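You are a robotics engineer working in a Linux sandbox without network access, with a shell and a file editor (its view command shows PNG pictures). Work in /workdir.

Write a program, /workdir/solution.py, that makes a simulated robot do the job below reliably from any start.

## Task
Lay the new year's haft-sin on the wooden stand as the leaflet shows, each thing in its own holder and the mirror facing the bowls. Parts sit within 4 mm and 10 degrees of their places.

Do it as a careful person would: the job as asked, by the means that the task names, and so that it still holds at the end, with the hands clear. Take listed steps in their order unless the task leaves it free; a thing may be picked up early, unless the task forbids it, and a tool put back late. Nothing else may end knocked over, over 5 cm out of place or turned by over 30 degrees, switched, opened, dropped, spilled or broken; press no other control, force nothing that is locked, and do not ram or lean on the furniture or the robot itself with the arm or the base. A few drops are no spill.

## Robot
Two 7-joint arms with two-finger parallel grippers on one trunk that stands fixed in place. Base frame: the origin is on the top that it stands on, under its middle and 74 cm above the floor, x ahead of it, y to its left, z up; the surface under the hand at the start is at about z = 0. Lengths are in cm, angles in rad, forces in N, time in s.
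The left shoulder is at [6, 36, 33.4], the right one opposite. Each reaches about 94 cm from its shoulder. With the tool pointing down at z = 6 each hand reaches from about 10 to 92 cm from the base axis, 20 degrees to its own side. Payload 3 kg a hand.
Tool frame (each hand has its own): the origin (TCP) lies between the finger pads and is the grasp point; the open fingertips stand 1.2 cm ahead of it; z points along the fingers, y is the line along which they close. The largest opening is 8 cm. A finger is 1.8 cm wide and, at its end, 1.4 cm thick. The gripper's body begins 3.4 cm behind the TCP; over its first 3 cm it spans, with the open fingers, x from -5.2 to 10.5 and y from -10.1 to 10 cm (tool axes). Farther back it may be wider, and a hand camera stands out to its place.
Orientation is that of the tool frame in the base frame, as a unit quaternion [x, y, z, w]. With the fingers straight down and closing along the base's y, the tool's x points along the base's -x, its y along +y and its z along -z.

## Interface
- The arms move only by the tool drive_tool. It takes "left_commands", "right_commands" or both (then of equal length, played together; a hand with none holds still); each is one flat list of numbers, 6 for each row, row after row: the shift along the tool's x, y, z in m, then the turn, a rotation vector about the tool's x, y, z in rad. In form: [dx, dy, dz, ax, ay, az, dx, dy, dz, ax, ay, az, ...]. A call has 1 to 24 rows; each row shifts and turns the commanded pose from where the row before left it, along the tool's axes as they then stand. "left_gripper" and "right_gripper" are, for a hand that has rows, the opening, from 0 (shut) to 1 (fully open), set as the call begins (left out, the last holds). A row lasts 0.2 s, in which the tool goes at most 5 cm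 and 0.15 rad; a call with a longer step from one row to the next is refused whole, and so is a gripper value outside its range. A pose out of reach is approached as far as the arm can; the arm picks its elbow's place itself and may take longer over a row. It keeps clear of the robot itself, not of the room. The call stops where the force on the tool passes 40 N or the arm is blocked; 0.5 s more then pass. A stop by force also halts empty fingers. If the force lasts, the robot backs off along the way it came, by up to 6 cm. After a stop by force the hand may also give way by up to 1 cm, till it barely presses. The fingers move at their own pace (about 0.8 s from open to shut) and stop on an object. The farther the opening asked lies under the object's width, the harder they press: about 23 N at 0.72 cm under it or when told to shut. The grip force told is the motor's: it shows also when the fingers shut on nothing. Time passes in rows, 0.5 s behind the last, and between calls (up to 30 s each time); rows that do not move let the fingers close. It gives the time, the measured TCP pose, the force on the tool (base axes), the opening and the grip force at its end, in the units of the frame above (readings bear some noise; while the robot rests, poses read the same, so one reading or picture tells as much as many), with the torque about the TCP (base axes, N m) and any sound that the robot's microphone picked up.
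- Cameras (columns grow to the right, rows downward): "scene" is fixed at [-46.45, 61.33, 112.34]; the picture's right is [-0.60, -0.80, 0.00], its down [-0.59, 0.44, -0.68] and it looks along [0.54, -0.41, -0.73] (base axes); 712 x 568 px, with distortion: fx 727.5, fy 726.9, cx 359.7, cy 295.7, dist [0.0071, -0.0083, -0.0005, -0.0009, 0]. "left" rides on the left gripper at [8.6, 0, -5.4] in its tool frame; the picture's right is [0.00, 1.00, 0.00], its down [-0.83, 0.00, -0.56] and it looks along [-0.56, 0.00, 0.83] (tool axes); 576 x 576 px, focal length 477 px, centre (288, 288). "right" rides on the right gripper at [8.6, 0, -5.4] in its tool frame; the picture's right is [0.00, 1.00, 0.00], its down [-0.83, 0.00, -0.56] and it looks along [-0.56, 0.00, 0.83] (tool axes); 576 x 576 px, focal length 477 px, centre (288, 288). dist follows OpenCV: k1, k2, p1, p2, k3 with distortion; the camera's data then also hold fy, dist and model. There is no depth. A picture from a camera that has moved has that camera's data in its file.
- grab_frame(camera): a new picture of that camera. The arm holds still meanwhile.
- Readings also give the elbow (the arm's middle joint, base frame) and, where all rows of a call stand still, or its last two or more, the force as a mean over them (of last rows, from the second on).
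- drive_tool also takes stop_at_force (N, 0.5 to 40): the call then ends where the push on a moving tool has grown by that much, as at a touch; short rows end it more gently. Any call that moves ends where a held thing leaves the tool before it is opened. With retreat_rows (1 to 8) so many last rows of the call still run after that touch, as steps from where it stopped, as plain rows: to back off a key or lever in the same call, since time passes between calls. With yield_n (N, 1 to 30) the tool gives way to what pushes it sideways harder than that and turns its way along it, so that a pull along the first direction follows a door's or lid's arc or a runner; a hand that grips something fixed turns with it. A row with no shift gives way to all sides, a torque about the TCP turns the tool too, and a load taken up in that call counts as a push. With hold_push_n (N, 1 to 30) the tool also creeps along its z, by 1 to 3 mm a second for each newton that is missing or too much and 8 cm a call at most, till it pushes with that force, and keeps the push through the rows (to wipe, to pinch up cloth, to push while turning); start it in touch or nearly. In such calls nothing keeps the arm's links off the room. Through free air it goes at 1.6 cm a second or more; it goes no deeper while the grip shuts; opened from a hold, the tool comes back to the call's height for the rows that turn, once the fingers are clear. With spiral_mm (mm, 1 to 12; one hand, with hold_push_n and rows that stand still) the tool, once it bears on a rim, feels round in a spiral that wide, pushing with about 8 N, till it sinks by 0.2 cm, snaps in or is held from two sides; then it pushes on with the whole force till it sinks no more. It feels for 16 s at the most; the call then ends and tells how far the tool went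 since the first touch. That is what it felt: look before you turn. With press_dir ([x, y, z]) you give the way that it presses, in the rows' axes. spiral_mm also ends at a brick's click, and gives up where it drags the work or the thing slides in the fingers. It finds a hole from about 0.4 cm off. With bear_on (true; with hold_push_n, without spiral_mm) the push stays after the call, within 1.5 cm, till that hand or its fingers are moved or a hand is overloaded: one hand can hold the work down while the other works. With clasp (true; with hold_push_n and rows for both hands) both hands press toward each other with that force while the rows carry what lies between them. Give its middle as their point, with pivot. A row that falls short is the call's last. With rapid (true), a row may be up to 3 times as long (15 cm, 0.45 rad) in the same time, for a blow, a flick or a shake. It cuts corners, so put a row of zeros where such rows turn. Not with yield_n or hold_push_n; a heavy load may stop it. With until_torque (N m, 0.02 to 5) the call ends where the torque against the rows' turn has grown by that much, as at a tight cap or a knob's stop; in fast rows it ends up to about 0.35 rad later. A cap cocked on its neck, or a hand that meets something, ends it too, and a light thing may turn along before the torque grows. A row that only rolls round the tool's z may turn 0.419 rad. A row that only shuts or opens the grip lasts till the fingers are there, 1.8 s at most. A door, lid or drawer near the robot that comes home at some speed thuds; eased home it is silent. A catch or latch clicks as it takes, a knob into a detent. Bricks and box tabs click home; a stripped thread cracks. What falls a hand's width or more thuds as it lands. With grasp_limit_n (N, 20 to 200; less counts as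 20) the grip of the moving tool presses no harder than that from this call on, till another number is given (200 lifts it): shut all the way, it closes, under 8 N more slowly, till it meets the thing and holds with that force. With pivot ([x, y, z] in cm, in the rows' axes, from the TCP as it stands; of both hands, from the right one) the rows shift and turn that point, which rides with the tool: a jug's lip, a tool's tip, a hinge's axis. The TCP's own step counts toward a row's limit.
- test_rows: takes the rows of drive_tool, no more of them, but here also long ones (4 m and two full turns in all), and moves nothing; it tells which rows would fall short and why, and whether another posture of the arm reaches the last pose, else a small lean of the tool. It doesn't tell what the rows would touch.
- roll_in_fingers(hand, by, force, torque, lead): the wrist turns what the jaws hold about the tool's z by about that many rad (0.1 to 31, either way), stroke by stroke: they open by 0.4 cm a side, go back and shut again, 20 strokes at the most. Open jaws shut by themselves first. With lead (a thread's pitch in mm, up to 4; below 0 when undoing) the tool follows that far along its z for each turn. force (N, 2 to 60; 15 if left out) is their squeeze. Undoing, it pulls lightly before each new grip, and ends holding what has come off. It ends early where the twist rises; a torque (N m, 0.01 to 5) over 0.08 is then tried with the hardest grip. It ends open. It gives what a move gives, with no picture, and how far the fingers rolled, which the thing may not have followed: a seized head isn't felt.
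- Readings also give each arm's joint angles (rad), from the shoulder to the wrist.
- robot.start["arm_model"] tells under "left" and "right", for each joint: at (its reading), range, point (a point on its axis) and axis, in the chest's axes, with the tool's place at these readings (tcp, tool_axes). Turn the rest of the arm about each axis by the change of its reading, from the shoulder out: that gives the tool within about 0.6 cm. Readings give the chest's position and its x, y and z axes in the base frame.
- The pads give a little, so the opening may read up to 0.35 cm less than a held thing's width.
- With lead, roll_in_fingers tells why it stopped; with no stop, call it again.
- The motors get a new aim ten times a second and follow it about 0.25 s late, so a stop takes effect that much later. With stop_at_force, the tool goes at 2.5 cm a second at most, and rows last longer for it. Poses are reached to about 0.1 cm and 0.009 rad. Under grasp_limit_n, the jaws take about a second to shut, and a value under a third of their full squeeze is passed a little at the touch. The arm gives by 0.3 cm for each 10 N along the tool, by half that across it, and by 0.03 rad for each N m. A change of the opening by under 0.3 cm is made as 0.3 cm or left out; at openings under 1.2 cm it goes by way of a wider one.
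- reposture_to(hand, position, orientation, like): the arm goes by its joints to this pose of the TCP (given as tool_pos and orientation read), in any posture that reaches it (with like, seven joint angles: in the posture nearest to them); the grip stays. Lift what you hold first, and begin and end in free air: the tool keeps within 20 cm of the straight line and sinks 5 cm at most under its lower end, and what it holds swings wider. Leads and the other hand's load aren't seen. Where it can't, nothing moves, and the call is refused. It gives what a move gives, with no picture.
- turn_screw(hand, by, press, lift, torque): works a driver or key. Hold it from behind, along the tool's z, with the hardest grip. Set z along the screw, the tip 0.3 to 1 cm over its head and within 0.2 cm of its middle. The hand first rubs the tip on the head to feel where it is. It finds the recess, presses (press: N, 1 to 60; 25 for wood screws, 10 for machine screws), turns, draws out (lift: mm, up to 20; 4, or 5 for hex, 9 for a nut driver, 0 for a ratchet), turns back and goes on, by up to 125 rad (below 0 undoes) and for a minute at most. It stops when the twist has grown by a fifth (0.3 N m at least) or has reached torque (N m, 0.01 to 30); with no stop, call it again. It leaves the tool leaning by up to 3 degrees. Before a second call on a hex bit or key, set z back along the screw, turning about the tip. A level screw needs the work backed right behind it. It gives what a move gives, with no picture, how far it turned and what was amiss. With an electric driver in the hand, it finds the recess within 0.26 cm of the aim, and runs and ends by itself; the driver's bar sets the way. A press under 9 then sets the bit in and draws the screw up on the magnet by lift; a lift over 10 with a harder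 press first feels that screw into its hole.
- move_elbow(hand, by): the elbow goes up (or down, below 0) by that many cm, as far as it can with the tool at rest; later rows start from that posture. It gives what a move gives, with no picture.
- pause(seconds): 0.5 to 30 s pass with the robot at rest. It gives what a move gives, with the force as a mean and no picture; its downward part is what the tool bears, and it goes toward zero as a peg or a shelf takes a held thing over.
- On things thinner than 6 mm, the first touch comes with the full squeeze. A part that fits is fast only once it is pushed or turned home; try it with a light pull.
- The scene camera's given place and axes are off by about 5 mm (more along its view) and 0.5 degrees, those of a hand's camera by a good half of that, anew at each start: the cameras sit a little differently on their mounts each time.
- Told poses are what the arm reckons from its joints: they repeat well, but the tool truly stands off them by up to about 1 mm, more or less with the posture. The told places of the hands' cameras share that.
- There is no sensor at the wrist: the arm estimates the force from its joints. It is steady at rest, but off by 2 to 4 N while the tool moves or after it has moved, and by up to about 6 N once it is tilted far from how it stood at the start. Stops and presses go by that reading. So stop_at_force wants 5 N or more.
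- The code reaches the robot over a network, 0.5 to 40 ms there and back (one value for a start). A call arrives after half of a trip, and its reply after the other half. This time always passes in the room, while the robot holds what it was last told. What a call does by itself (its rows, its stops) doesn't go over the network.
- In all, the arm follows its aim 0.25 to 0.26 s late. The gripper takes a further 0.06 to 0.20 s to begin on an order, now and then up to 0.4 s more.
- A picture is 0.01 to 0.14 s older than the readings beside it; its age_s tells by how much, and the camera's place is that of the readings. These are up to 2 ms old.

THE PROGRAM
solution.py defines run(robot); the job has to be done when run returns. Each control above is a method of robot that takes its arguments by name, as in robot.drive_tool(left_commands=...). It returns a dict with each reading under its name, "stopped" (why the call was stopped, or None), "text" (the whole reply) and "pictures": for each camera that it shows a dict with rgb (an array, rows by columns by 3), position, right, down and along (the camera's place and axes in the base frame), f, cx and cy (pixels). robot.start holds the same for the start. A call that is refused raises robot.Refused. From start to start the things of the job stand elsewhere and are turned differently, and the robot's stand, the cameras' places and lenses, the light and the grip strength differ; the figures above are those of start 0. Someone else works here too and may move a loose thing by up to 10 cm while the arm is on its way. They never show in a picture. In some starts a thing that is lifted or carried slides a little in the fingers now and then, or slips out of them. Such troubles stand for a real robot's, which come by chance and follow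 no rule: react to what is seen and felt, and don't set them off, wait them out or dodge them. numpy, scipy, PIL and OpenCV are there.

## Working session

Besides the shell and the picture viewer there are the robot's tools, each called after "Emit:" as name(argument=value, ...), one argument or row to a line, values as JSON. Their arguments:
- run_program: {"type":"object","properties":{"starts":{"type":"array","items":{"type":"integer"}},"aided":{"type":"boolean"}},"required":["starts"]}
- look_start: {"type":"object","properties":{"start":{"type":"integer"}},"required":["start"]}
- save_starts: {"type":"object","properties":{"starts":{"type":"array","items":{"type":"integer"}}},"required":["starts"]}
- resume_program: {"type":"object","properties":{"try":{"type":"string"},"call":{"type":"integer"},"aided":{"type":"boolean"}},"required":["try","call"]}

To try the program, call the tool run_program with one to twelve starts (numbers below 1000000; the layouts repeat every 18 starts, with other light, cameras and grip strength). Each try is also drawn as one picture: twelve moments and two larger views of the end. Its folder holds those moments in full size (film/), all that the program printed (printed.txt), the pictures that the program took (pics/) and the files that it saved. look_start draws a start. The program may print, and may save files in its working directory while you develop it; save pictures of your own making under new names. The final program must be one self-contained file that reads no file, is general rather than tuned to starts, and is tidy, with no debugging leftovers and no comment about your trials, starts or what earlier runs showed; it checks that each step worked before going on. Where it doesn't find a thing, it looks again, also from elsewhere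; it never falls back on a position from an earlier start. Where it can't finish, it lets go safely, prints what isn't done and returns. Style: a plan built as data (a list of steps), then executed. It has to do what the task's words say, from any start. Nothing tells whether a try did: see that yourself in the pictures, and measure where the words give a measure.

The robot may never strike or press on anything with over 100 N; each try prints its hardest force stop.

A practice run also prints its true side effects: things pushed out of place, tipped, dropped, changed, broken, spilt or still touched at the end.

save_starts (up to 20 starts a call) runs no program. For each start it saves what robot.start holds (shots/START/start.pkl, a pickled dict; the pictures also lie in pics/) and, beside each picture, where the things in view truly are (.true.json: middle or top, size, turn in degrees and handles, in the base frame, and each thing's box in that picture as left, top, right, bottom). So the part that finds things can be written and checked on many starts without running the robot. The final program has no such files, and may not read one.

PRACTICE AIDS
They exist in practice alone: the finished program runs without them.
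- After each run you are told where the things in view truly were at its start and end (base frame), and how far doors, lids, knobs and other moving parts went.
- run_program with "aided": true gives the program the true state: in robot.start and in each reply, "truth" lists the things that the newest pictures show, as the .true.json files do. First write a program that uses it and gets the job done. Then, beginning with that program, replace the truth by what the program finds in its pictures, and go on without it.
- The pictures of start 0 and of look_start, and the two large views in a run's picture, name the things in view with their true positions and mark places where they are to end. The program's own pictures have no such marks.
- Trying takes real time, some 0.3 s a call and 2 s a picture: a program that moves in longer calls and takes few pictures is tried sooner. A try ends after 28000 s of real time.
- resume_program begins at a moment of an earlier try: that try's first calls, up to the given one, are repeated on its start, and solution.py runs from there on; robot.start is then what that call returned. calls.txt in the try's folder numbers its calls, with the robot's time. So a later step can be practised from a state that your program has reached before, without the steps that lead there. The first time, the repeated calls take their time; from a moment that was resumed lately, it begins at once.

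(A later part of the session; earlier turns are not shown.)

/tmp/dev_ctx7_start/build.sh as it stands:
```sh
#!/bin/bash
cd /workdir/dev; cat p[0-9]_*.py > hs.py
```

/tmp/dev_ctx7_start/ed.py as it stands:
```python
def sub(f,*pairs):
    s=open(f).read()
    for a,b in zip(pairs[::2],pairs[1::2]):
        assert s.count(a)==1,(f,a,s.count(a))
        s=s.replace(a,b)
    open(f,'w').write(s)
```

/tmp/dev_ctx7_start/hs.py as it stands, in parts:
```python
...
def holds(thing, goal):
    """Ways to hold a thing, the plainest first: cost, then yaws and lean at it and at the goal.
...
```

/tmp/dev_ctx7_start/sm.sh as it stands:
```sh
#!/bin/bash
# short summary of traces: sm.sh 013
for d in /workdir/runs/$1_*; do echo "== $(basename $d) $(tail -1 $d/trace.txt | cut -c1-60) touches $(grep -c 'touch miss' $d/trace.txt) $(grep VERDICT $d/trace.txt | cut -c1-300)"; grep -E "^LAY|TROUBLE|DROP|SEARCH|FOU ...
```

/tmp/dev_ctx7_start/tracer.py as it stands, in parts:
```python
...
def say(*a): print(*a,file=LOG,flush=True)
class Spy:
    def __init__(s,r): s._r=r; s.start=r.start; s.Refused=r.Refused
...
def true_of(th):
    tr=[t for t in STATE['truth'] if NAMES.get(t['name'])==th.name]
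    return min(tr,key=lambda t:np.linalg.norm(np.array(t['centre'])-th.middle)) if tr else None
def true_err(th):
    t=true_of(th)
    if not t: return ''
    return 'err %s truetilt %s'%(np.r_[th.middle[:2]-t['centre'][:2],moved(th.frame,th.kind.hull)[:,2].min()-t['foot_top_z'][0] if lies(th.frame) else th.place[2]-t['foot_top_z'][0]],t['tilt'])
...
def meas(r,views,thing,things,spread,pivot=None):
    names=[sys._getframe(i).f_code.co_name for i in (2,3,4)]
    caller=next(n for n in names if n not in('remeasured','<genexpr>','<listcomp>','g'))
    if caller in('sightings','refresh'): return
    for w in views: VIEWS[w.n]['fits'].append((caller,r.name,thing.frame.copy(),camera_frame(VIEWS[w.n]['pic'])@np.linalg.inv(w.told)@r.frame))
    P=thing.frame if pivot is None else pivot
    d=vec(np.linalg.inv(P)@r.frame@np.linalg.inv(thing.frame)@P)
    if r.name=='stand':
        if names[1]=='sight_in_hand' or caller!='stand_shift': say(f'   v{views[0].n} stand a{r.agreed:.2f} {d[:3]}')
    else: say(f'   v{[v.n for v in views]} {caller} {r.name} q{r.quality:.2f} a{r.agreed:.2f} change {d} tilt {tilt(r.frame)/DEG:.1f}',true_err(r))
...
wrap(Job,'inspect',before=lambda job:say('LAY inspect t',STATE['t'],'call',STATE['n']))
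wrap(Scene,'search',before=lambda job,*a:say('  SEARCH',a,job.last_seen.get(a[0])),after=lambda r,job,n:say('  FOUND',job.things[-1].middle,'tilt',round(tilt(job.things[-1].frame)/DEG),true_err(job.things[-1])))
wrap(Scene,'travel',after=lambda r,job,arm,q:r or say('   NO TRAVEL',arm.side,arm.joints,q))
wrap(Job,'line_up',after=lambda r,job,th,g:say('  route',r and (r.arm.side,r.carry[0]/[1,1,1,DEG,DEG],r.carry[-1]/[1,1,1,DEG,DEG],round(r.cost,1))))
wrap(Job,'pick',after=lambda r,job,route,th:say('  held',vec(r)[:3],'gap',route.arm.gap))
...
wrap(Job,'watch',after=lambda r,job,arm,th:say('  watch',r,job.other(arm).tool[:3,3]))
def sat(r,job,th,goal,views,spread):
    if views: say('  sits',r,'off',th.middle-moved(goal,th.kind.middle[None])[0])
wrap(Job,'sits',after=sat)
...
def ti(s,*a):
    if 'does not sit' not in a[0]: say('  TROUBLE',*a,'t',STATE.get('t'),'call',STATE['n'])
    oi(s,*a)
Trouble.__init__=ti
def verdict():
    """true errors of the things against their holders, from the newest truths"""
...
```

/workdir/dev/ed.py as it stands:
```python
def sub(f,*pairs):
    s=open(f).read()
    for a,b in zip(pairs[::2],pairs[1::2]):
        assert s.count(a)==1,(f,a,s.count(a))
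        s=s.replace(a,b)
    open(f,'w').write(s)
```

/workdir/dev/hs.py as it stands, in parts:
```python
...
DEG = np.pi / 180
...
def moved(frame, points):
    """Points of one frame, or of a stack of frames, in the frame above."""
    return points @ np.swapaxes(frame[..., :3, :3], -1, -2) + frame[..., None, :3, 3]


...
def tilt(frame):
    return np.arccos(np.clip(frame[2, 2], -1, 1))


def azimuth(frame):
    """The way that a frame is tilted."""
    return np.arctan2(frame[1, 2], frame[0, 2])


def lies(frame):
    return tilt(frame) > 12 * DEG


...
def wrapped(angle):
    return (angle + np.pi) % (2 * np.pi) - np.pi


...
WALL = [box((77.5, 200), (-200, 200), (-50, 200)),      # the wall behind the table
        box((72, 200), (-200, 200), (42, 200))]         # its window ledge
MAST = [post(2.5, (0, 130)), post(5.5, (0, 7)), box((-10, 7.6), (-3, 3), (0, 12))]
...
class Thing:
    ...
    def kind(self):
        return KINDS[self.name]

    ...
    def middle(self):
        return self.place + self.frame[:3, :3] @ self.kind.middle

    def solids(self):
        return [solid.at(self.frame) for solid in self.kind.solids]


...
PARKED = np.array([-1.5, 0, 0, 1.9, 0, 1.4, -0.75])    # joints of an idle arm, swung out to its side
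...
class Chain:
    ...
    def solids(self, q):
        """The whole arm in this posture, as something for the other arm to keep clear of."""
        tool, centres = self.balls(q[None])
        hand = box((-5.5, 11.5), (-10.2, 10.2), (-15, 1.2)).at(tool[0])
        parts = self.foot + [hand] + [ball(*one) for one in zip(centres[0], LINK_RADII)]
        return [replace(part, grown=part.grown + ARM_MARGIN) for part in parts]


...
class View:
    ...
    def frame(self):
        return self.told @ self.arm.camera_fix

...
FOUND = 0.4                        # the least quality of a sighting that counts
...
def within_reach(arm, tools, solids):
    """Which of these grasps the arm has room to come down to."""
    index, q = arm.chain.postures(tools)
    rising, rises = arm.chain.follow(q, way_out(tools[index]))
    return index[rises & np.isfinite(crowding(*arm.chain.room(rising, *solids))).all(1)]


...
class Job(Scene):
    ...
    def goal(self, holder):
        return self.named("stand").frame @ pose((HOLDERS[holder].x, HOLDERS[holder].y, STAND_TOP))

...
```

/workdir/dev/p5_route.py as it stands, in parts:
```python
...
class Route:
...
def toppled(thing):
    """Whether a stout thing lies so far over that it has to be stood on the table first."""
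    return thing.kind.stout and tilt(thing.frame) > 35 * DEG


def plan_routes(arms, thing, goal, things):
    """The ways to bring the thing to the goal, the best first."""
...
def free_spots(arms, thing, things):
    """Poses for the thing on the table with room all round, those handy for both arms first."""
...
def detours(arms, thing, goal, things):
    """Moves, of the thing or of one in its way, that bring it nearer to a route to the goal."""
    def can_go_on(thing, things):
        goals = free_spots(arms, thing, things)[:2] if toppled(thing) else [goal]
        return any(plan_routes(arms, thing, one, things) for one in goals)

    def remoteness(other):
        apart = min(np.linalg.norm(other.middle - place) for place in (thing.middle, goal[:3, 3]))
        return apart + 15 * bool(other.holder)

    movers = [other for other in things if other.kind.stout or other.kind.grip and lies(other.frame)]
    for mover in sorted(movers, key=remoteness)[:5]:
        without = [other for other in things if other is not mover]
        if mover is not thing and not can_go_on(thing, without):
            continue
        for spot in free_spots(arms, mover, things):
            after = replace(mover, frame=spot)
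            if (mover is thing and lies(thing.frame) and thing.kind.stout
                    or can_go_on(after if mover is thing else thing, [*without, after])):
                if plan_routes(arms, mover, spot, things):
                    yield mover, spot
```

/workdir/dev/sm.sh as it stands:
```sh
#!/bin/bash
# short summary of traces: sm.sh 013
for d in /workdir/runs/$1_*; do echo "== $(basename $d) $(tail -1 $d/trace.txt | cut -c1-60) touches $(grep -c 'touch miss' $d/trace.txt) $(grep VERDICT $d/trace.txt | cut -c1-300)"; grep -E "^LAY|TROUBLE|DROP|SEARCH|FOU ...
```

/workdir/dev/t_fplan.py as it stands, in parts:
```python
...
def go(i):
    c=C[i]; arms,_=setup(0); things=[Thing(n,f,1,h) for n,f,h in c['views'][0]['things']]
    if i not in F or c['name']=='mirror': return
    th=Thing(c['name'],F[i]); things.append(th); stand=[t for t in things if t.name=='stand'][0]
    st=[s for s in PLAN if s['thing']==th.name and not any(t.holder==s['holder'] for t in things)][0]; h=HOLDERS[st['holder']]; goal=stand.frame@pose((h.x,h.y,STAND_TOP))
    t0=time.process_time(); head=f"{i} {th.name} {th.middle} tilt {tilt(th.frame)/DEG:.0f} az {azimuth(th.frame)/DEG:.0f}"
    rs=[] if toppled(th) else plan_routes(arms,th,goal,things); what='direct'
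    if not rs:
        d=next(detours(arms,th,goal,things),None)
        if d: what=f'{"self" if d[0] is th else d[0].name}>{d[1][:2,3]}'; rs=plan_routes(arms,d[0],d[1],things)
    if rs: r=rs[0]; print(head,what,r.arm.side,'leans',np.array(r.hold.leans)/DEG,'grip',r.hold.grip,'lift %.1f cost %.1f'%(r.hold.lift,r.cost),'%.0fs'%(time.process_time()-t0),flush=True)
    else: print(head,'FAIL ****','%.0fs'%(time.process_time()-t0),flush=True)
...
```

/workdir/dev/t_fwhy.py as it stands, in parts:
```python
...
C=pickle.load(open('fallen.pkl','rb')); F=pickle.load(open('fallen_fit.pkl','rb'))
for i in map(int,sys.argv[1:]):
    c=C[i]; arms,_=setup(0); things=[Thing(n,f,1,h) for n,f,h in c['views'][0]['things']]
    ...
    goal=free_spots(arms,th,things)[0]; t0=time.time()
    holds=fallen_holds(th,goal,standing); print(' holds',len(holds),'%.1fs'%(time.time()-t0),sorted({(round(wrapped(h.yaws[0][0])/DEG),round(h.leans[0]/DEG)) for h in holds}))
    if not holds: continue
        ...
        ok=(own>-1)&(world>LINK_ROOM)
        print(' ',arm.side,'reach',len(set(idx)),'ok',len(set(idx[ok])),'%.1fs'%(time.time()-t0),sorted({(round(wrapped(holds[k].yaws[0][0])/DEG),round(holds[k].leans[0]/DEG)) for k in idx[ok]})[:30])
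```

```bash
cd /workdir/dev; export OMP_NUM_THREADS=1 OPENBLAS_NUM_THREADS=1; timeout 570 python t_fplan.py 17 9 13 19 20 21 22 23 24 26 27 28 29 32 35 36
```

```text
17 candle [34.63 28.73  1.01] tilt 90 az -166 FAIL **** 0s
9 apple [12.37 19.41  2.74] tilt 71 az 47 FAIL **** 41s
13 sumac [12.61 17.11  2.46] tilt 59 az 5 FAIL **** 420s
```

```bash
cd /workdir/dev; pkill -f t_fplan; export OMP_NUM_THREADS=1 OPENBLAS_NUM_THREADS=1; sed -i 's/Thing(n,f,1,h)/Thing(n,f,1,1,h)/g' t_fplan.py t_fwhy.py devlib.py; python - <<'EOF'
from ed import sub
sub('t_fwhy.py',"print(' holds',len(holds),'%.1fs'%(time.time()-t0),sorted({(round(wrapped(h.yaws[0][0])/DEG),round(h.leans[0]/DEG)) for h in holds}))","print(' holds',len(holds),'%.1fs'%(time.time()-t0),rng(holds))",
"sorted({(round(wrapped(holds[k].yaws[0][0])/DEG),round(holds[k].leans[0]/DEG)) for k in idx[ok]})[:30])","rng([holds[k] for k in idx[ok]]),'down',rng([holds[k] for k in within_reach(arm,tools,(MAST+idle.chain.solids(PARKED),WALL,standing))]))",
"for i in map(int","""def rng(holds):
    d={}
    for h in holds: d.setdefault(round(wrapped(h.yaws[0][0])/DEG),[]).append(round(h.leans[0]/DEG))
    return ' '.join(f'{k}:{min(v)}..{max(v)}' for k,v in sorted(d.items()))
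for i in map(int""")
EOF
timeout 300 python t_fwhy.py 9 13 19 21
```

```text
9 apple [12.37 19.41  2.74] 70.91479183387754 46.642549872694396 near [('oleaster', array([9.87, 7.97, 0.  ]), None)]
 holds 126 1.1s -145:-51..44 -133:-56..44 -121:-51..44 35:-66..44 47:-66..44 59:-66..24
  left reach 110 ok 3 0.1s -121:-36..-11 down -145:-51..-51 35:44..44
  right reach 126 ok 5 0.1s -121:-36..-16 down 
13 sumac [12.61 17.11  2.46] 58.73992128568077 5.342860398307401 near [('oleaster', array([9.87, 7.97, 0.  ]), None), ('apple', array([12.4 , 19.4 ,  0.02]), 'junk')]
 holds 0 3.0s Traceback (most recent call last):
  File "/workdir/dev/t_fwhy.py", line 9, in <module>
    th=Thing(c['name'],F[i]); things.append(th)
                       ~^^^
KeyError: 19
```

```bash
cd /workdir/dev; export OMP_NUM_THREADS=1 OPENBLAS_NUM_THREADS=1; python - <<'EOF'
from ed import sub
sub('p5_route.py',
'''        without = [other for other in things if other is not mover]
        if mover is not thing and not can_go_on(thing, without):
            continue
        for spot in free_spots(arms, mover, things):
            after = replace(mover, frame=spot)
            if (mover is thing and lies(thing.frame) and thing.kind.stout
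                    or can_go_on(after if mover is thing else thing, [*without, after])):
                if plan_routes(arms, mover, spot, things):
                    yield mover, spot
''','''        without, misses = [other for other in things if other is not mover], 0
        for spot in free_spots(arms, mover, things) if mover is thing or can_go_on(thing, without) else ():
            after = replace(mover, frame=spot)
            if misses < 4 and (mover is thing and toppled(thing)
                               or can_go_on(after if mover is thing else thing, [*without, after])):
                if plan_routes(arms, mover, spot, things):
                    yield mover, spot
                misses += 1
''')
sub('tracer.py',
"say('  route',r and (r.arm.side,r.carry[0]/[1,1,1,DEG,DEG],r.carry[-1]/[1,1,1,DEG,DEG],round(r.cost,1)))","say('  route',th.name,r and (r.arm.side,r.carry[0]/[1,1,1,DEG,DEG],r.carry[-1]/[1,1,1,DEG,DEG],round(r.cost,1),r.hold.grip,round(r.hold.lift,1)),'cpu',round(time.process_time()))",
"""def sat(r,job,th,goal,views,spread):
    if views: say('  sits',r,'off',th.middle-moved(goal,th.kind.middle[None])[0])""","""def sat(r,job,th,holder,views,spread):
    if views: say('  sits',r,th.name,'off',th.middle-moved(job.goal(holder),th.kind.middle[None])[0],'tilt %.1f q%.2f'%(tilt(th.frame)/DEG,th.quality))""",
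"if caller in('sightings','refresh'): return","if caller in('sightings','refresh','refined','worth','find_anyhow'): return",
"""    if 'does not sit' not in a[0]: say(""","""    say(""",
"Trouble.__init__=ti","Trouble.__init__=ti\nDeadEnd.__init__=lambda s,*a:(say('  TROUBLE DEADEND',*a),Exception.__init__(s,*a))[1]",
"""after=lambda r,job,n:say('  FOUND',job.things[-1].middle,'tilt',round(tilt(job.things[-1].frame)/DEG),true_err(job.things[-1])))""",
"""after=lambda r,job,n:found(job.things[-1]))
def found(th):
    say('  FOUND',th.middle,'tilt',round(tilt(th.frame)/DEG),'az',round(azimuth(th.frame)/DEG),'q%.2f a%.2f'%(th.quality,th.agreed),true_err(th),'v',len(VIEWS)-1)
    for v in VIEWS[-3:]:
        v['fits'].append(('search',th.name,th.frame.copy(),th.frame.copy()))
        if true_of(th): v['fallen']=(th.name,true_of(th))""")
EOF
./build.sh; python -c "import hs"; cat ../solution.py; rm -f trace.txt; ls /workdir/runs | tail -3
```

```text
import sys; sys.path.insert(0,'/workdir/dev')
from tracer import run
023_start16
023_start17
023_start8
```

Emit:
run_program(
  starts=[0,7,8,9,10,11],
  aided=true,
)

```text
start 0: the program ran to its end; ended at 809 s after 534 calls; force stops 0; side effects: none; picture: runs/024_start0/film.png
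truly, at the start (base frame, cm): sumac bowl middle [16.3, -22.8, 2.3], turned -127.0 degrees; samanu bowl middle [30.3, 47.8, 2.0], turned -42.0 degrees; coin bowl middle [23.1, -37.1, 2.0], turned 31.0 degrees; oleaster bowl middle [53.4, 34.6, 2.4], turned -94.0 degrees; vinegar bowl middle [12.2, 6.7, 1.8], turned 22.0 degrees; garlic bowl middle [28.0, -18.9, 2.9], turned -2.0 degrees; wheatgrass bowl middle [56.0, 17.1, 4.4], turned 66.0 degrees; small apple middle [17.6, 51.6, 2.6], turned 153.0 degrees; brass mirror middle [43.4, 42.4, 9.1], turned -100.0 degrees; red taper candle middle [41.6, 49.4, 6.3], turned -100.0 degrees; blue wooden egg middle [40.5, -33.9, 2.7], turned 58.0 degrees; red taper candle middle [39.3, 36.6, 6.3], turned -100.0 degrees; yellow wooden egg middle [30.4, -29.0, 2.7], turned 10.0 degrees; leaflet middle [61.2, -17.0, 13.3], turned -81.0 degrees; candle holder middle [41.6, 42.7, 1.4], turned -100.0 degrees; egg rest middle [43.0, -21.5, 1.0], turned -90.0 degrees
truly, at the end (base frame, cm): sumac bowl middle [27.6, 26.1, 4.1], turned -102.0 degrees; samanu bowl middle [26.7, 18.0, 3.8], turned -78.0 degrees; coin bowl middle [26.4, 10.1, 3.8], turned -117.0 degrees; oleaster bowl middle [26.8, 2.1, 4.2], turned 70.0 degrees; vinegar bowl middle [27.4, -6.0, 3.6], turned 59.0 degrees; garlic bowl middle [34.5, 18.6, 4.7], turned 3.0 degrees; wheatgrass bowl middle [34.2, 10.1, 6.2], turned -154.0 degrees; small apple middle [34.5, 1.5, 4.4], turned -34.0 degrees; brass mirror middle [41.2, 10.1, 10.1], turned -90.0 degrees; red taper candle middle [40.8, -1.5, 7.3], turned -161.0 degrees; blue wooden egg middle [35.1, 26.4, 4.5], turned 107.0 degrees; red taper candle middle [40.8, 21.5, 7.3], turned -124.0 degrees; yellow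 wooden egg middle [35.0, -6.3, 4.5], turned 17.0 degrees

start 7: the program ran to its end; ended at 1199 s after 795 calls; force stops 0; side effects: none; picture: runs/024_start7/film.png
truly, at the start (base frame, cm): sumac bowl middle [30.3, -22.2, 2.3], turned 42.0 degrees; coin bowl middle [22.6, -35.3, 2.0], turned -67.0 degrees; oleaster bowl middle [63.9, 37.3, 2.4], turned -26.0 degrees; vinegar bowl middle [15.1, 2.4, 1.8], turned -96.0 degrees; garlic bowl middle [34.6, -32.1, 2.9], turned -91.0 degrees; wheatgrass bowl middle [26.8, 38.9, 4.4], turned 168.0 degrees; small apple middle [18.3, 45.8, 2.6], turned -68.0 degrees; brass mirror middle [44.9, 35.9, 9.1], turned -88.0 degrees; red taper candle middle [41.6, 42.3, 6.3], turned -88.0 degrees; red taper candle middle [42.2, 29.3, 6.3], turned -88.0 degrees; yellow wooden egg middle [48.1, -18.9, 2.7], turned -83.0 degrees; leaflet middle [64.1, -20.7, 13.3], turned -94.0 degrees; candle holder middle [43.1, 35.8, 1.4], turned -88.0 degrees; wooden stand middle [33.2, 5.0, 2.1], turned -90.0 degrees; egg rest middle [43.0, -26.5, 1.0], turned -90.0 degrees
truly, at the end (base frame, cm): sumac bowl middle [27.5, 21.0, 4.1], turned -22.0 degrees; samanu bowl middle [26.8, 13.1, 3.8], turned -121.0 degrees; coin bowl middle [26.5, 5.0, 3.8], turned 104.0 degrees; oleaster bowl middle [26.7, -3.0, 4.2], turned 6.0 degrees; vinegar bowl middle [27.4, -11.0, 3.6], turned -100.0 degrees; garlic bowl middle [34.5, 13.5, 4.7], turned 57.0 degrees; wheatgrass bowl middle [34.1, 5.0, 6.2], turned 73.0 degrees; small apple middle [34.5, -3.5, 4.4], turned 132.0 degrees; brass mirror middle [41.2, 5.0, 10.1], turned -89.0 degrees; red taper candle middle [40.8, -6.5, 7.3], turned -149.0 degrees; blue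 wooden egg middle [35.0, 21.5, 4.5], turned -96.0 degrees; red taper candle middle [40.8, 16.5, 7.3], turned -91.0 degrees; yellow wooden egg middle [34.9, -11.4, 4.5], turned -179.0 degrees

start 8: the program ran to its end; ended at 534 s after 315 calls; force stops 0; side effects: none; picture: runs/024_start8/film.png
truly, at the start (base frame, cm): sumac bowl middle [15.5, -67.3, 2.3], turned 118.0 degrees; samanu bowl middle [24.1, 25.6, 2.0], turned -133.0 degrees; coin bowl middle [30.7, -69.8, 2.0], turned -56.0 degrees; oleaster bowl middle [15.1, 11.9, 2.4], turned -169.0 degrees; vinegar bowl middle [50.1, -37.2, 1.8], turned 76.0 degrees; garlic bowl middle [21.5, -52.1, 2.9], turned 41.0 degrees; wheatgrass bowl middle [65.5, -6.4, 4.4], turned 50.0 degrees; small apple middle [33.4, 14.6, 2.6], turned 105.0 degrees; brass mirror middle [44.1, 14.0, 9.1], turned -87.0 degrees; red taper candle middle [40.7, 20.3, 6.3], turned -87.0 degrees; blue wooden egg middle [34.3, -45.6, 2.7], turned 36.0 degrees; red taper candle middle [41.4, 7.3, 6.3], turned -87.0 degrees; yellow wooden egg middle [50.9, -47.3, 2.7], turned -96.0 degrees; egg rest middle [43.0, -51.5, 1.0], turned -90.0 degrees; leaflet middle [65.6, -45.1, 13.3], turned -88.0 degrees; candle holder middle [42.3, 13.9, 1.4], turned -87.0 degrees
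truly, at the end (base frame, cm): sumac bowl middle [15.5, -67.3, 2.3], turned 118.0 degrees; samanu bowl middle [24.1, 25.6, 2.0], turned -133.0 degrees; coin bowl middle [30.7, -69.8, 2.0], turned -56.0 degrees; oleaster bowl middle [15.1, 11.9, 2.4], turned -169.0 degrees; vinegar bowl middle [50.1, -37.2, 1.8], turned 76.0 degrees; garlic bowl middle [34.5, -11.6, 4.7], turned -74.0 degrees; wheatgrass bowl middle [34.2, -20.0, 6.2], turned 30.0 degrees; small apple middle [34.6, -28.6, 4.4], turned 68.0 degrees; brass mirror middle [41.2, -20.0, 10.1], turned -90.0 degrees; red taper candle middle [40.8, -31.5, 7.3], turned -147.0 degrees; blue wooden egg middle [34.3, -45.6, 2.7], turned 36.0 degrees; red taper candle middle [40.8, -8.5, 7.3], turned -107.0 degrees; yellow wooden egg middle [50.9, -47.3, 2.7], turned -96.0 degrees
Stopped: no arm can bring the yellow egg to its place.
Not done: step 6, the yellow egg into the right cup.
Not done: step 6, the blue egg into the left cup.
Not done: step 7, the samanu into the second front ring.
Not done: step 7, the sumac into the first front ring.
Not done: step 8, the vinegar into the fifth front ring.
Not done: step 8, the oleaster into the fourth front ring.
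Not done: step 8, the coins into the third front ring.

start 9: the program ran to its end; ended at 421 s after 272 calls; force stops 0; side effects: none; picture: runs/024_start9/film.png
truly, at the start (base frame, cm): sumac bowl middle [16.7, -9.6, 2.3], turned 170.0 degrees; samanu bowl middle [28.7, 41.4, 2.0], turned -35.0 degrees; coin bowl middle [32.5, -18.0, 2.0], turned -67.0 degrees; oleaster bowl middle [12.7, 16.0, 2.4], turned -20.0 degrees; vinegar bowl middle [14.5, 6.1, 1.8], turned 105.0 degrees; garlic bowl middle [50.8, 1.2, 2.9], turned 166.0 degrees; wheatgrass bowl middle [22.0, 59.3, 4.4], turned -140.0 degrees; small apple middle [37.7, 46.2, 2.6], turned 165.0 degrees; brass mirror middle [57.5, 42.4, 9.1], turned -77.0 degrees; red taper candle middle [53.1, 48.0, 6.3], turned -77.0 degrees; blue wooden egg middle [49.7, 20.5, 2.7], turned -8.0 degrees; red taper candle middle [56.0, 35.4, 6.3], turned -77.0 degrees; yellow wooden egg middle [2.7, -21.7, 2.7], turned -156.0 degrees; wooden stand middle [33.2, 10.0, 2.1], turned -90.0 degrees; candle holder middle [55.7, 42.0, 1.4], turned -77.0 degrees; egg rest middle [43.0, -21.5, 1.0], turned -90.0 degrees
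truly, at the end (base frame, cm): sumac bowl middle [16.7, -9.6, 2.3], turned 170.0 degrees; samanu bowl middle [28.7, 41.4, 2.0], turned -35.0 degrees; coin bowl middle [32.5, -18.0, 2.0], turned -67.0 degrees; oleaster bowl middle [12.7, 16.0, 2.4], turned -20.0 degrees; vinegar bowl middle [14.5, 6.1, 1.8], turned 105.0 degrees; garlic bowl middle [34.5, 18.5, 4.7], turned -109.0 degrees; wheatgrass bowl middle [34.2, 10.0, 6.2], turned 59.0 degrees; small apple middle [34.6, 1.5, 4.4], turned 10.0 degrees; brass mirror middle [41.2, 9.9, 10.1], turned -90.0 degrees; red taper candle middle [40.8, -1.5, 7.3], turned -138.0 degrees; blue wooden egg middle [49.7, 20.5, 2.7], turned -8.0 degrees; red taper candle middle [40.8, 21.5, 7.3], turned -97.0 degrees; yellow wooden egg middle [2.7, -21.7, 2.7], turned -156.0 degrees
Stopped: no arm can bring the yellow egg to its place.
Not done: step 6, the yellow egg into the right cup.
Not done: step 6, the blue egg into the left cup.
Not done: step 7, the samanu into the second front ring.
Not done: step 7, the sumac into the first front ring.
Not done: step 8, the vinegar into the fifth front ring.
Not done: step 8, the oleaster into the fourth front ring.
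Not done: step 8, the coins into the third front ring.

start 10: the program ran to its end; ended at 1053 s after 662 calls; force stops 0; side effects: none; picture: runs/024_start10/film.png
truly, at the start (base frame, cm): sumac bowl middle [16.6, -23.4, 2.3], turned -80.0 degrees; coin bowl middle [40.7, -59.5, 2.0], turned 96.0 degrees; oleaster bowl middle [32.9, 43.5, 2.4], turned -33.0 degrees; garlic bowl middle [31.9, -56.2, 2.9], turned 3.0 degrees; wheatgrass bowl middle [22.0, 21.1, 4.4], turned 6.0 degrees; small apple middle [35.9, 29.4, 2.6], turned 115.0 degrees; brass mirror middle [54.3, 20.9, 9.1], turned -73.0 degrees; red taper candle middle [49.6, 26.3, 6.3], turned -73.0 degrees; blue wooden egg middle [49.1, -10.2, 2.7], turned 2.0 degrees; red taper candle middle [53.4, 13.9, 6.3], turned -73.0 degrees; yellow wooden egg middle [24.7, -41.4, 2.7], turned -8.0 degrees; leaflet middle [65.6, -40.6, 13.3], turned -87.0 degrees; candle holder middle [52.6, 20.4, 1.4], turned -73.0 degrees; wooden stand middle [33.2, -10.0, 2.1], turned -90.0 degrees; egg rest middle [43.0, -41.5, 1.0], turned -90.0 degrees
truly, at the end (base frame, cm): sumac bowl middle [27.4, 6.1, 4.1], turned -88.0 degrees; samanu bowl middle [26.8, -2.1, 3.8], turned -169.0 degrees; coin bowl middle [26.5, -9.9, 3.8], turned -163.0 degrees; oleaster bowl middle [26.7, -18.0, 4.2], turned 53.0 degrees; vinegar bowl middle [27.4, -26.0, 3.6], turned -65.0 degrees; garlic bowl middle [34.5, -1.5, 4.7], turned -129.0 degrees; wheatgrass bowl middle [34.2, -9.9, 6.2], turned 150.0 degrees; small apple middle [34.5, -18.7, 4.4], turned 111.0 degrees; brass mirror middle [41.2, -10.0, 10.1], turned -89.0 degrees; red taper candle middle [40.8, -21.5, 7.3], turned -134.0 degrees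; blue wooden egg middle [35.1, 6.4, 4.5], turned 27.0 degrees; yellow wooden egg middle [34.9, -26.5, 4.5], turned -53.0 degrees

start 11: the program ran to its end; ended at 916 s after 578 calls; force stops 0; side effects: none; picture: runs/024_start11/film.png
truly, at the start (base frame, cm): sumac bowl middle [14.0, -19.7, 2.3], turned -90.0 degrees; samanu bowl middle [13.5, 6.5, 2.0], turned -18.0 degrees; coin bowl middle [22.8, -48.4, 2.0], turned -1.0 degrees; oleaster bowl middle [15.9, -6.1, 2.4], turned 30.0 degrees; vinegar bowl middle [36.7, -65.5, 1.8], turned 129.0 degrees; garlic bowl middle [24.5, -59.7, 2.9], turned -29.0 degrees; wheatgrass bowl middle [28.5, 7.6, 4.4], turned 47.0 degrees; small apple middle [30.3, 19.2, 2.6], turned -143.0 degrees; brass mirror middle [49.1, 11.3, 9.1], turned -84.0 degrees; red taper candle middle [45.4, 17.4, 6.3], turned -84.0 degrees; blue wooden egg middle [49.6, -57.7, 2.7], turned -33.0 degrees; red taper candle middle [46.8, 4.5, 6.3], turned -84.0 degrees; yellow wooden egg middle [48.2, -25.7, 2.7], turned -61.0 degrees; leaflet middle [65.1, -39.0, 13.3], turned -90.0 degrees; candle holder middle [47.3, 11.1, 1.4], turned -84.0 degrees; egg rest middle [43.0, -51.5, 1.0], turned -90.0 degrees
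truly, at the end (base frame, cm): sumac bowl middle [27.5, -4.0, 4.1], turned 107.0 degrees; samanu bowl middle [26.7, -12.0, 3.8], turned 114.0 degrees; coin bowl middle [26.3, -20.0, 3.8], turned -178.0 degrees; oleaster bowl middle [26.8, -27.9, 4.2], turned 50.0 degrees; vinegar bowl middle [27.4, -35.9, 3.6], turned 149.0 degrees; garlic bowl middle [34.5, -11.4, 4.7], turned 139.0 degrees; wheatgrass bowl middle [34.1, -19.9, 6.2], turned -169.0 degrees; small apple middle [34.4, -28.5, 4.4], turned -67.0 degrees; brass mirror middle [41.2, -20.0, 10.1], turned -90.0 degrees; red taper candle middle [40.8, -31.6, 7.3], turned -123.0 degrees; blue wooden egg middle [35.0, -3.5, 4.5], turned -62.0 degrees; red taper candle middle [40.8, -8.5, 7.3], turned -103.0 degrees; yellow wooden egg middle [35.0, -36.5, 4.5], turned -149.0 degrees
```

```bash
cd /workdir/dev; ./sm.sh 024 170 30
```

```text
== 024_start0 END t 809.3 cpu 79 views 92 MB 478 touches 15 VERDICT ok [33.2, 10.0, 2.1]
LAY mirror slot t 96.9 call 76
  sits False mirror off [-0.31  0.02 -0.07] tilt 2.9 q1.00
LAY mirror slot t 164.6 call 122
  SEARCH ('mirror',) [41.22 10.07  2.  ]
  FOUND [40.83 10.08 10.1 ] tilt 2 az -178 q0.99 a0.71 err [-0.07  0.08  0.  ] truetilt 2 v 29
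  sits False mirror off [-0.41 -0.03 -0.06] tilt 1.9 q1.00
LAY wheatgrass back middle ring t 331.2 call 234
  watch False [  9.78 -88.57  38.53]
== 024_start10 END t 1052.9 cpu 122 views 116 MB 417 touches 14 VERDICT ok [33.2, -10.0, 2.1]
LAY wheatgrass back middle ring t 401.5 call 267
  watch False [ 9.73 88.54 38.51]
LAY sumac first front ring t 653.6 call 428
  sits False sumac off [-0.32 -0.17  0.  ] tilt 1.4 q0.84
LAY coins third front ring t 784.5 call 517
   DROP at [40.74, -59.57, 12.5]
  TROUBLE the right hand did not arrive: stopped in row 7 (right hand): the held thing left the tool; the commanded pose is now the measured one t 810.7 call 533
LAY inspect t 813.9 call 535
  SEARCH ('coins',) [ 40.75 -59.56   2.  ]
  FOUND [ 38.48 -58.71   2.33] tilt 59 az 160 q1.00 a0.70 err [-0.12 -0.01  1.94] truetilt 60 v 100
LAY coins third front ring t 868.9 call 571
  MAKE WAY
LAY coins third front ring t 926.3 call 591
  SEARCH ('coins',) [57.04 -0.22  2.  ]
  FOUND [57.07 -0.02  2.05] tilt 0 az 0 q1.00 a0.71 err [-0.03 -0.02  0.  ] truetilt 0 v 107
== 024_start11 END t 915.7 cpu 99 views 97 MB 423 touches 17 VERDICT ok [33.2, -20.0, 2.1]
LAY mirror slot t 99.2 call 73
  sits False mirror off [ 0.35  0.02 -0.16] tilt 1.7 q1.00
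LAY mirror slot t 168.4 call 116
  SEARCH ('mirror',) [ 41.1  -19.94   2.  ]
  FOUND [ 41.46 -19.9   10.1 ] tilt 2 az -2 q1.00 a0.75 err [-0.04  0.1   0.  ] truetilt 2 v 27
  sits False mirror off [ 0.33  0.02 -0.14] tilt 1.8 q1.00
LAY wheatgrass back middle ring t 367.5 call 244
  watch False [ 9.74 88.51 38.54]
LAY coins third front ring t 742.5 call 482
  MAKE WAY
== 024_start7 END t 1199.4 cpu 131 views 149 MB 433 touches 36 VERDICT ok [33.2, 5.0, 2.1]
LAY mirror slot t 100.4 call 75
   DROP at [44.84, 35.87, 20.93]
  TROUBLE the left hand did not arrive: stopped in row 5 (left hand): the held thing left the tool; the commanded pose is now the measured one t 120.5 call 87
LAY inspect t 123.4 call 89
  SEARCH ('mirror',) [44.85 35.88  2.  ]
  FOUND [44.76 35.88  9.1 ] tilt 0 az 0 q0.77 a0.73 err [-0.04 -0.02  0.  ] truetilt 0 v 26
LAY wheatgrass back middle ring t 318.1 call 211
  TROUBLE the wheatgrass does not go down into its place t 430.1 call 310
LAY coins third front ring t 991.2 call 679
  TROUBLE the coins is not under the hand t 1008.8 call 690
LAY inspect t 1008.8 call 690
  SEARCH ('coins',) [ 22.63 -35.34   2.  ]
  FOUND [ 22.6  -35.33   2.05] tilt 0 az 0 q1.00 a0.78 err [-0.   -0.03  0.  ] truetilt 0 v 135
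LAY coins third front ring t 1067.0 call 728
  sits False coins off [0.23 0.2  0.  ] tilt 0.8 q0.41
== 024_start8 END t 533.7 cpu 100 views 53 MB 430 touches 6 VERDICT BAD [33.2, -20.0, 2.1] yellow egg [ 15.9 -10.8  -1.8] tilt 0 blue egg [ -0.7 -42.1  -1.8] tilt 0 samanu [-2.7 37.6 -1.8] tilt 0 sumac [-12.  -63.3  -1.8] tilt 0 vinegar [22.6 -1.2 -1.8] tilt 0 oleaster [-11.7  39.9  -1.8] tilt 0 coins [  4.3 -49.8  -1.8] tilt 0
LAY mirror slot t 101.9 call 73
   DROP at [44.1, 13.98, 21.26]
  TROUBLE the left hand did not arrive: stopped in row 5 (left hand): the held thing left the tool; the commanded pose is now the measured one t 124.5 call 89
LAY inspect t 127.0 call 91
  SEARCH ('mirror',) [44.1  13.99  2.  ]
  FOUND [44.13 13.97  9.1 ] tilt 0 az 0 q0.98 a0.73 err [ 0.03 -0.03  0.  ] truetilt 0 v 26
LAY yellow egg right cup t 495.1 call 310
  MAKE WAY
  TROUBLE DEADEND no arm can bring the yellow egg to its place
== 024_start9 END t 421.0 cpu 69 views 49 MB 429 touches 7 VERDICT BAD [33.2, 10.0, 2.1] yellow egg [-32.3 -15.2  -1.8] tilt 0 blue egg [14.7 -6.  -1.8] tilt 0 samanu [ 1.9 23.4 -1.8] tilt 0 sumac [-10.8 -35.6  -1.8] tilt 0 vinegar [-13.   12.1  -1.8] tilt 0 oleaster [-14.1  14.   -1.8] tilt 0 coins [  6.1 -28.   -1.8] tilt 0
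LAY wheatgrass back middle ring t 221.6 call 164
  watch False [  9.69 -88.55  38.57]
LAY yellow egg right cup t 383.9 call 269
  MAKE WAY
  TROUBLE DEADEND no arm can bring the yellow egg to its place
```

```bash
cd /workdir/runs; sed -n '/^LAY mirror/,/^LAY candle/p' 024_start0/trace.txt | cut -c1-200; echo; sed -n '/^LAY mirror/,/^LAY candle/p' 024_start11/trace.txt | cut -c1-200 | head -14; echo; sed -n '/^LAY wheat/,/^LAY apple/p' 024_start7/trace.txt | cut -c1-200 | grep -v "stand a"
```

```text
LAY mirror slot t 96.9 call 76
  route mirror ('left', array([  43.37,   42.43,   20.2 , -100.59,    0.  ]), array([ 41.22,  10.07,  20.2 , -89.81,   0.  ]), np.float64(4.4), 14.2, 0.0) cpu 13
   v[18] pick mirror q0.97 a0.79 change [ 0.11 -0.04  0.   -0.   -0.34  0.85] tilt 0.5 err [ 0.   -0.01  0.  ] truetilt 0
  held [ 0.01 -0.   14.16] gap 0.79
  watch True [56.26  1.5  40.73]
   v19 stand a0.89 [-0.    0.03  0.01]
   v20 stand a0.99 [-0.11  0.04  0.01]
   v[19, 20] sight_in_hand mirror q1.00 a0.83 change [-0.12  0.02 -0.16 -0.22 -0.    0.47] tilt 0.7 err [ 0.03  0.16 -0.14] truetilt 0
   v[19, 20] sight_in_hand mirror q1.00 a0.83 change [-0.14  0.02 -0.2  -0.27 -0.11  0.41] tilt 0.7 err [ 0.02  0.16 -0.18] truetilt 0
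   touch miss [-0.04 -0.03 -0.16] gap 0.79 True
   v[21] sits mirror q0.54 a0.83 change [-0.28 -0.04 -0.    0.94 -2.4  -0.  ] tilt 2.6 err [0.04 0.02 0.01] truetilt 2
  sits True mirror off [-0.28 -0.04 -0.  ] tilt 2.6 q0.54
   v[22, 23, 24] sits mirror q1.00 a0.86 change [-0.03  0.06 -0.07 -0.66 -0.49 -0.  ] tilt 2.9 err [ 0.01  0.08 -0.06] truetilt 2
  sits False mirror off [-0.31  0.02 -0.07] tilt 2.9 q1.00
LAY mirror slot t 164.6 call 122
  SEARCH ('mirror',) [41.22 10.07  2.  ]
  FOUND [40.83 10.08 10.1 ] tilt 2 az -178 q0.99 a0.71 err [-0.07  0.08  0.  ] truetilt 2 v 29
   v[30, 31, 32] sits mirror q1.00 a0.82 change [-0.41 -0.03 -0.06 -0.23 -1.84 -0.  ] tilt 1.9 err [-0.09  0.04 -0.06] truetilt 2
  sits False mirror off [-0.41 -0.03 -0.06] tilt 1.9 q1.00
  route mirror ('right', array([41.11, 10.09, 20.2 , 90.87,  0.  ]), array([41.22, 10.07, 20.2 , 90.19,  0.  ]), np.float64(3.0), 14.2, 0.0) cpu 21
   v[34] pick mirror q0.90 a0.77 change [ 0.44 -0.13 -0.    0.   -1.73 -0.68] tilt 1.6 err [-0.12 -0.02 -0.02] truetilt 2
  held [-0.06  0.   14.26] gap 0.82
  watch True [56.18 18.75 40.65]
   v35 stand a0.91 [-0.01  0.03 -0.01]
   v36 stand a0.96 [-0.02 -0.04 -0.02]
   v[35, 36] sight_in_hand mirror q1.00 a0.83 change [ 0.06  0.02 -0.12  0.19  0.54  0.11] tilt 0.7 err [-0.02 -0.   -0.14] truetilt 0
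   v[35, 36] sight_in_hand mirror q1.00 a0.82 change [ 0.06  0.02 -0.16  0.28  0.53  0.14] tilt 0.6 err [-0.03 -0.   -0.18] truetilt 0
   touch miss [ 0.02  0.05 -0.11] gap 0.79 True
   v[37] sits mirror q0.90 a0.83 change [ 0.08  0.08  0.   -0.78  0.06 -0.  ] tilt 0.8 err [0.1  0.05 0.  ] truetilt 0
  sits True mirror off [0.08 0.08 0.  ] tilt 0.8 q0.90
LAY candle left socket t 257.5 call 181

LAY mirror slot t 99.2 call 73
  route mirror ('left', array([ 49.03,  11.29,  27.8 , -83.68,   0.  ]), array([ 41.1 , -19.94,  27.8 , -89.91,   0.  ]), np.float64(4.9), 14.2, 0.0) cpu 12
   v[16] pick mirror q0.90 a0.79 change [ 0.05 -0.01 -0.    0.   -0.16  0.04] tilt 0.1 err [-0.03  0.02 -0.  ] truetilt 0
  held [-0.03  0.   14.12] gap 0.79
  watch True [ 55.89 -28.48  40.74]
   v17 stand a0.95 [ 0.03 -0.08 -0.01]
   v18 stand a0.92 [-0.14  0.02  0.  ]
   v[17, 18] sight_in_hand mirror q1.00 a0.78 change [-0.01  0.01 -0.01  0.04 -0.04 -0.35] tilt 0.3 err [-0.02  0.03 -0.01] truetilt 0
   v[17, 18] sight_in_hand mirror q1.00 a0.81 change [ 0.01 -0.04 -0.15  0.05 -0.02 -0.89] tilt 0.3 err [-0.07  0.02 -0.15] truetilt 0
   touch miss [0.01 0.03 0.04] gap 0.79 True
   v[19] sits mirror q0.68 a0.74 change [ 0.29  0.04  0.    0.27  1.77 -0.  ] tilt 1.8 err [-0.11  0.1   0.  ] truetilt 2
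  sits True mirror off [0.29 0.04 0.  ] tilt 1.8 q0.68
   v[20, 21, 22] sits mirror q1.00 a0.81 change [ 0.06 -0.03 -0.16 -0.2  -0.11 -0.  ] tilt 1.7 err [-0.05  0.08 -0.16] truetilt 2
  sits False mirror off [ 0.35  0.02 -0.16] tilt 1.7 q1.00

LAY wheatgrass back middle ring t 318.1 call 211
  route wheatgrass ('left', array([ 27.05,  38.68,   9.46, -20.  , -58.  ]), array([  33.87,    4.69,    9.46, -140.  ,  -58.  ]), np.float64(4.5), 3.2, 0.0) cpu 29
   v[41] pick wheatgrass q1.00 a0.77 change [-0.02  0.06  0.    0.    0.    0.  ] tilt 0.0 err [-0.06 -0.03  0.  ] truetilt 0
  held [-2.72  0.    2.23] gap 5.46
  watch True [46.08 17.01 19.67]
   v[42, 43] sight_in_hand wheatgrass q0.10 a0.19 change [-0.02  0.02  0.    0.21  0.13 -0.  ] tilt 0.9 err [ 0.04  0.15 -0.47] truetilt 3
   v[42, 43] sight_in_hand wheatgrass q0.15 a0.80 change [ 0.7   0.03  0.44 -1.65 -1.95  0.  ] tilt 2.3 err [-0.46 -0.33 -0.05] truetilt 3
   touch miss [ 0.01 -0.06  0.47] gap 5.42 True
   v[44, 45] sight_in_hand wheatgrass q0.10 a0.20 change [ 0.03 -0.01 -0.   -0.05 -0.85 -0.  ] tilt 2.3 err [ 0.06  0.19 -0.44] truetilt 4
   v[44, 45] sight_in_hand wheatgrass q0.15 a0.90 change [ 0.57 -0.    0.51 -1.89 -1.15 -0.  ] tilt 1.1 err [-0.33 -0.19  0.06] truetilt 4
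   touch miss [-0.02  0.01  0.51] gap 5.42 True
   v[46, 47] sight_in_hand wheatgrass q0.13 a0.26 change [ 0.05 -0.01  0.02  0.09 -1.48 -0.  ] tilt 2.6 err [ 0.05  0.14 -0.45] truetilt 3
   v[46, 47] sight_in_hand wheatgrass q0.15 a0.91 change [ 0.56  0.02  0.52 -2.3  -1.08  0.  ] tilt 0.7 err [-0.31 -0.23  0.05] truetilt 3
   touch miss [0.   0.04 0.57] gap 5.42 True
   v[48, 49] sight_in_hand wheatgrass q0.14 a0.29 change [ 0.1  -0.03  0.02 -0.16 -2.07  0.  ] tilt 2.5 err [ 0.04  0.2  -0.56] truetilt 3
   v[48, 49] sight_in_hand wheatgrass q0.14 a0.89 change [ 0.4  -0.03  0.65 -2.52 -1.55  0.  ] tilt 0.9 err [-0.16 -0.03  0.07] truetilt 3
   touch miss [0.06 0.06 0.62] gap 5.42 True
   v[50, 51] sight_in_hand wheatgrass q0.15 a0.30 change [ 0.07 -0.01  0.01 -0.1  -1.56  0.  ] tilt 2.5 err [ 0.11  0.22 -0.51] truetilt 4
   v[50, 51] sight_in_hand wheatgrass q0.15 a0.87 change [ 0.47 -0.    0.6  -2.51 -0.58  0.  ] tilt 1.2 err [-0.17 -0.09  0.08] truetilt 4
   touch miss [0.01 0.01 0.58] gap 5.42 True
   v[52, 53] sight_in_hand wheatgrass q0.14 a0.31 change [ 0.07 -0.03  0.01 -0.05 -1.41  0.  ] tilt 3.1 err [ 0.06  0.19 -0.49] truetilt 3
   v[52, 53] sight_in_hand wheatgrass q0.14 a0.91 change [ 0.54 -0.04  0.55 -2.08 -0.07 -0.  ] tilt 1.4 err [-0.29 -0.14  0.06] truetilt 3
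   touch miss [-0.07  0.05  0.56] gap 5.42 True
   v[54, 55] sight_in_hand wheatgrass q0.13 a0.28 change [ 0.13 -0.03  0.04 -0.04 -3.08  0.  ] tilt 4.0 err [ 0.06  0.13 -0.57] truetilt 3
   v[54, 55] sight_in_hand wheatgrass q0.14 a0.98 change [ 0.63  0.01  0.53 -2.94  1.07 -0.  ] tilt 1.4 err [-0.32 -0.3  -0.05] truetilt 3
   touch miss [ 0.04 -0.1   0.53] gap 5.42 True
   v[56, 57] sight_in_hand wheatgrass q0.11 a0.24 change [ 0.11 -0.02  0.04  0.01 -1.54  0.  ] tilt 4.3 err [-0.03  0.11 -0.59] truetilt 1
   v[56, 57] sight_in_hand wheatgrass q0.14 a0.96 change [ 0.63 -0.01  0.52 -2.56 -0.11  0.  ] tilt 1.7 err [-0.42 -0.28 -0.11] truetilt 1
   touch miss [0.04 0.   0.5 ] gap 5.42 True
   v[58, 59] sight_in_hand wheatgrass q0.12 a0.25 change [ 0.1  -0.04  0.02 -0.21 -1.48 -0.  ] tilt 3.3 err [ 0.01  0.17 -0.51] truetilt 3
   v[58, 59] sight_in_hand wheatgrass q0.14 a0.93 change [ 0.5  -0.04  0.58 -2.28 -1.07 -0.  ] tilt 1.5 err [-0.28 -0.12  0.05] truetilt 3
   touch miss [-0.07 -0.03  0.58] gap 5.42 True
   v[60, 61] sight_in_hand wheatgrass q0.14 a0.29 change [ 0.08 -0.01  0.03  0.11 -1.68 -0.  ] tilt 2.5 err [ 0.08  0.19 -0.47] truetilt 4
   v[60, 61] sight_in_hand wheatgrass q0.14 a0.89 change [ 0.61 -0.01  0.52 -2.64 -0.42  0.  ] tilt 0.9 err [-0.32 -0.19  0.02] truetilt 4
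   touch miss [0.09 0.01 0.52] gap 5.42 True
  TROUBLE the wheatgrass does not go down into its place t 430.1 call 310
   touch miss [ 0.06 -0.01 -0.61] gap 5.42 True
LAY inspect t 457.3 call 320
   v[62, 63, 64, 65] sits candle q1.00 a0.75 change [ 0.01  0.03  0.   -0.17 -0.02 -0.  ] tilt 0.2 err [-0.01  0.01  0.  ] truetilt 0
  sits True candle off [0.01 0.03 0.  ] tilt 0.2 q1.00
   v[62, 64, 65] sits candle q1.00 a0.84 change [-0.03 -0.    0.   -0.42 -0.33  0.  ] tilt 0.5 err [-0.02 -0.03  0.  ] truetilt 0
  sits True candle off [-0.03 -0.    0.  ] tilt 0.5 q1.00
   v[62, 63, 64, 65] sits mirror q0.87 a0.62 change [-0.01  0.05  0.   -0.07 -0.13 -0.  ] tilt 0.1 err [-0.01  0.03  0.  ] truetilt 0
  sits True mirror off [-0.01  0.05  0.  ] tilt 0.1 q0.87
LAY wheatgrass back middle ring t 479.0 call 335
  route wheatgrass ('left', array([ 27.06,  38.6 ,   9.46, -40.  , -58.  ]), array([  33.87,    4.69,    9.46, -140.  ,  -58.  ]), np.float64(4.5), 3.2, 0.0) cpu 45
   v[67] pick wheatgrass q1.00 a0.74 change [-0.02  0.05  0.    0.    0.    0.  ] tilt 0.0 err [-0.03  0.    0.  ] truetilt 0
  held [-2.73  0.    2.2 ] gap 5.47
  watch True [46.06 16.82 19.69]
   v[68, 69] sight_in_hand wheatgrass q0.23 a0.74 change [ 0.17  0.06  0.12  0.28 -1.11 -0.  ] tilt 1.0 err [-0.08 -0.14  0.13] truetilt 2
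   v[68, 69] sight_in_hand wheatgrass q0.23 a0.85 change [ 0.34  0.09  0.02  0.94 -0.47 -0.  ] tilt 1.1 err [-0.2  -0.27  0.04] truetilt 2
   touch miss [-0.01 -0.01  0.66] gap 5.44 True
   v[70, 71] sight_in_hand wheatgrass q0.24 a0.73 change [ 0.18  0.08  0.15  0.43 -0.33 -0.  ] tilt 0.5 err [-0.13 -0.11  0.12] truetilt 2
   v[70, 71] sight_in_hand wheatgrass q0.24 a0.79 change [ 0.41  0.12  0.02  0.69  0.32 -0.  ] tilt 0.7 err [-0.29 -0.29 -0.01] truetilt 2
   touch miss [ 0.07 -0.05  0.64] gap 5.44 True
   v[72, 73] sight_in_hand wheatgrass q0.24 a0.77 change [ 0.17  0.06  0.14  0.73  0.37 -0.  ] tilt 0.8 err [-0.03 -0.15  0.17] truetilt 2
   v[72, 73] sight_in_hand wheatgrass q0.24 a0.85 change [ 0.08  0.02  0.19  2.22  0.22 -0.  ] tilt 1.9 err [-0.01 -0.04  0.23] truetilt 2
   touch miss [ 0.04 -0.05  1.29] gap 5.42 True
   v[74, 75] sight_in_hand wheatgrass q0.25 a0.63 change [-0.26  0.06 -0.13  0.35  1.42 -0.  ] tilt 2.4 err [0.08 0.05 0.33] truetilt 2
   v[74, 75] sight_in_hand wheatgrass q0.25 a0.79 change [-0.02  0.08 -0.29  1.99  0.47  0.  ] tilt 1.0 err [-0.09 -0.09  0.16] truetilt 2
   touch miss [-0.04  0.01  0.5 ] gap 5.42 True
   v[76, 77] sight_in_hand wheatgrass q0.27 a0.72 change [-0.26  0.05 -0.19  0.59 -0.54  0.  ] tilt 1.9 err [0.14 0.08 0.25] truetilt 1
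   v[76, 77] sight_in_hand wheatgrass q0.22 a0.88 change [-0.16 -0.02 -0.24  2.85  0.66  0.  ] tilt 1.2 err [-0.01  0.08  0.21] truetilt 1
   touch miss [-0.09 -0.08  0.66] gap 5.42 True
   v[78, 79] sight_in_hand wheatgrass q0.25 a0.65 change [-0.29  0.08 -0.14  0.49  1.32 -0.  ] tilt 2.2 err [0.16 0.06 0.24] truetilt 1
   v[78, 79] sight_in_hand wheatgrass q0.24 a0.83 change [-0.28  0.04 -0.16  3.17  0.45 -0.  ] tilt 0.8 err [0.11 0.12 0.21] truetilt 1
   touch miss [ 0.09 -0.08  0.73] gap 5.42 True
   v[80, 81] sight_in_hand wheatgrass q0.27 a0.74 change [-0.26  0.08 -0.17  0.92 -0.42  0.  ] tilt 2.4 err [0.14 0.01 0.22] truetilt 1
   v[80, 81] sight_in_hand wheatgrass q0.24 a0.82 change [-0.29  0.03 -0.14  2.83  0.53  0.  ] tilt 0.8 err [0.1  0.08 0.25] truetilt 1
   touch miss [ 0.02 -0.14  0.73] gap 5.42 True
   v[82, 83] sight_in_hand wheatgrass q0.26 a0.69 change [-0.27  0.06 -0.15  0.65  1.32  0.  ] tilt 2.2 err [0.13 0.01 0.25] truetilt 1
   v[82, 83] sight_in_hand wheatgrass q0.26 a0.85 change [-0.03 -0.   -0.3   3.3   0.98  0.  ] tilt 1.1 err [-0.11 -0.05  0.1 ] truetilt 1
   touch miss [-0.07  0.01  0.66] gap 5.42 True
   v[84, 85] sight_in_hand wheatgrass q0.26 a0.67 change [-0.24  0.06 -0.17  0.55  0.84  0.  ] tilt 2.7 err [0.16 0.07 0.28] truetilt 0
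   v[84, 85] sight_in_hand wheatgrass q0.26 a0.76 change [-0.04  0.03 -0.29  2.07  0.92 -0.  ] tilt 1.3 err [-0.03 -0.03  0.15] truetilt 0
   touch miss [ 0.04 -0.03  0.75] gap 5.42 True
   v[86, 87] sight_in_hand wheatgrass q0.26 a0.73 change [-0.26  0.07 -0.15  0.4   2.52  0.  ] tilt 2.2 err [0.19 0.09 0.3 ] truetilt 2
   v[86, 87] sight_in_hand wheatgrass q0.23 a0.80 change [-0.15  0.01 -0.22  2.58  1.42  0.  ] tilt 1.2 err [0.06 0.1  0.22] truetilt 2
   touch miss [ 0.12 -0.07  0.2 ] gap 5.42 True
   v[88] sits wheatgrass q1.00 a0.80 change [-0.07  0.1   0.   -1.26  0.06 -0.  ] tilt 1.3 err [0.03 0.06 0.  ] truetilt 0
  sits True wheatgrass off [-0.07  0.1   0.  ] tilt 1.3 q1.00
LAY apple back right ring t 601.9 call 438
```

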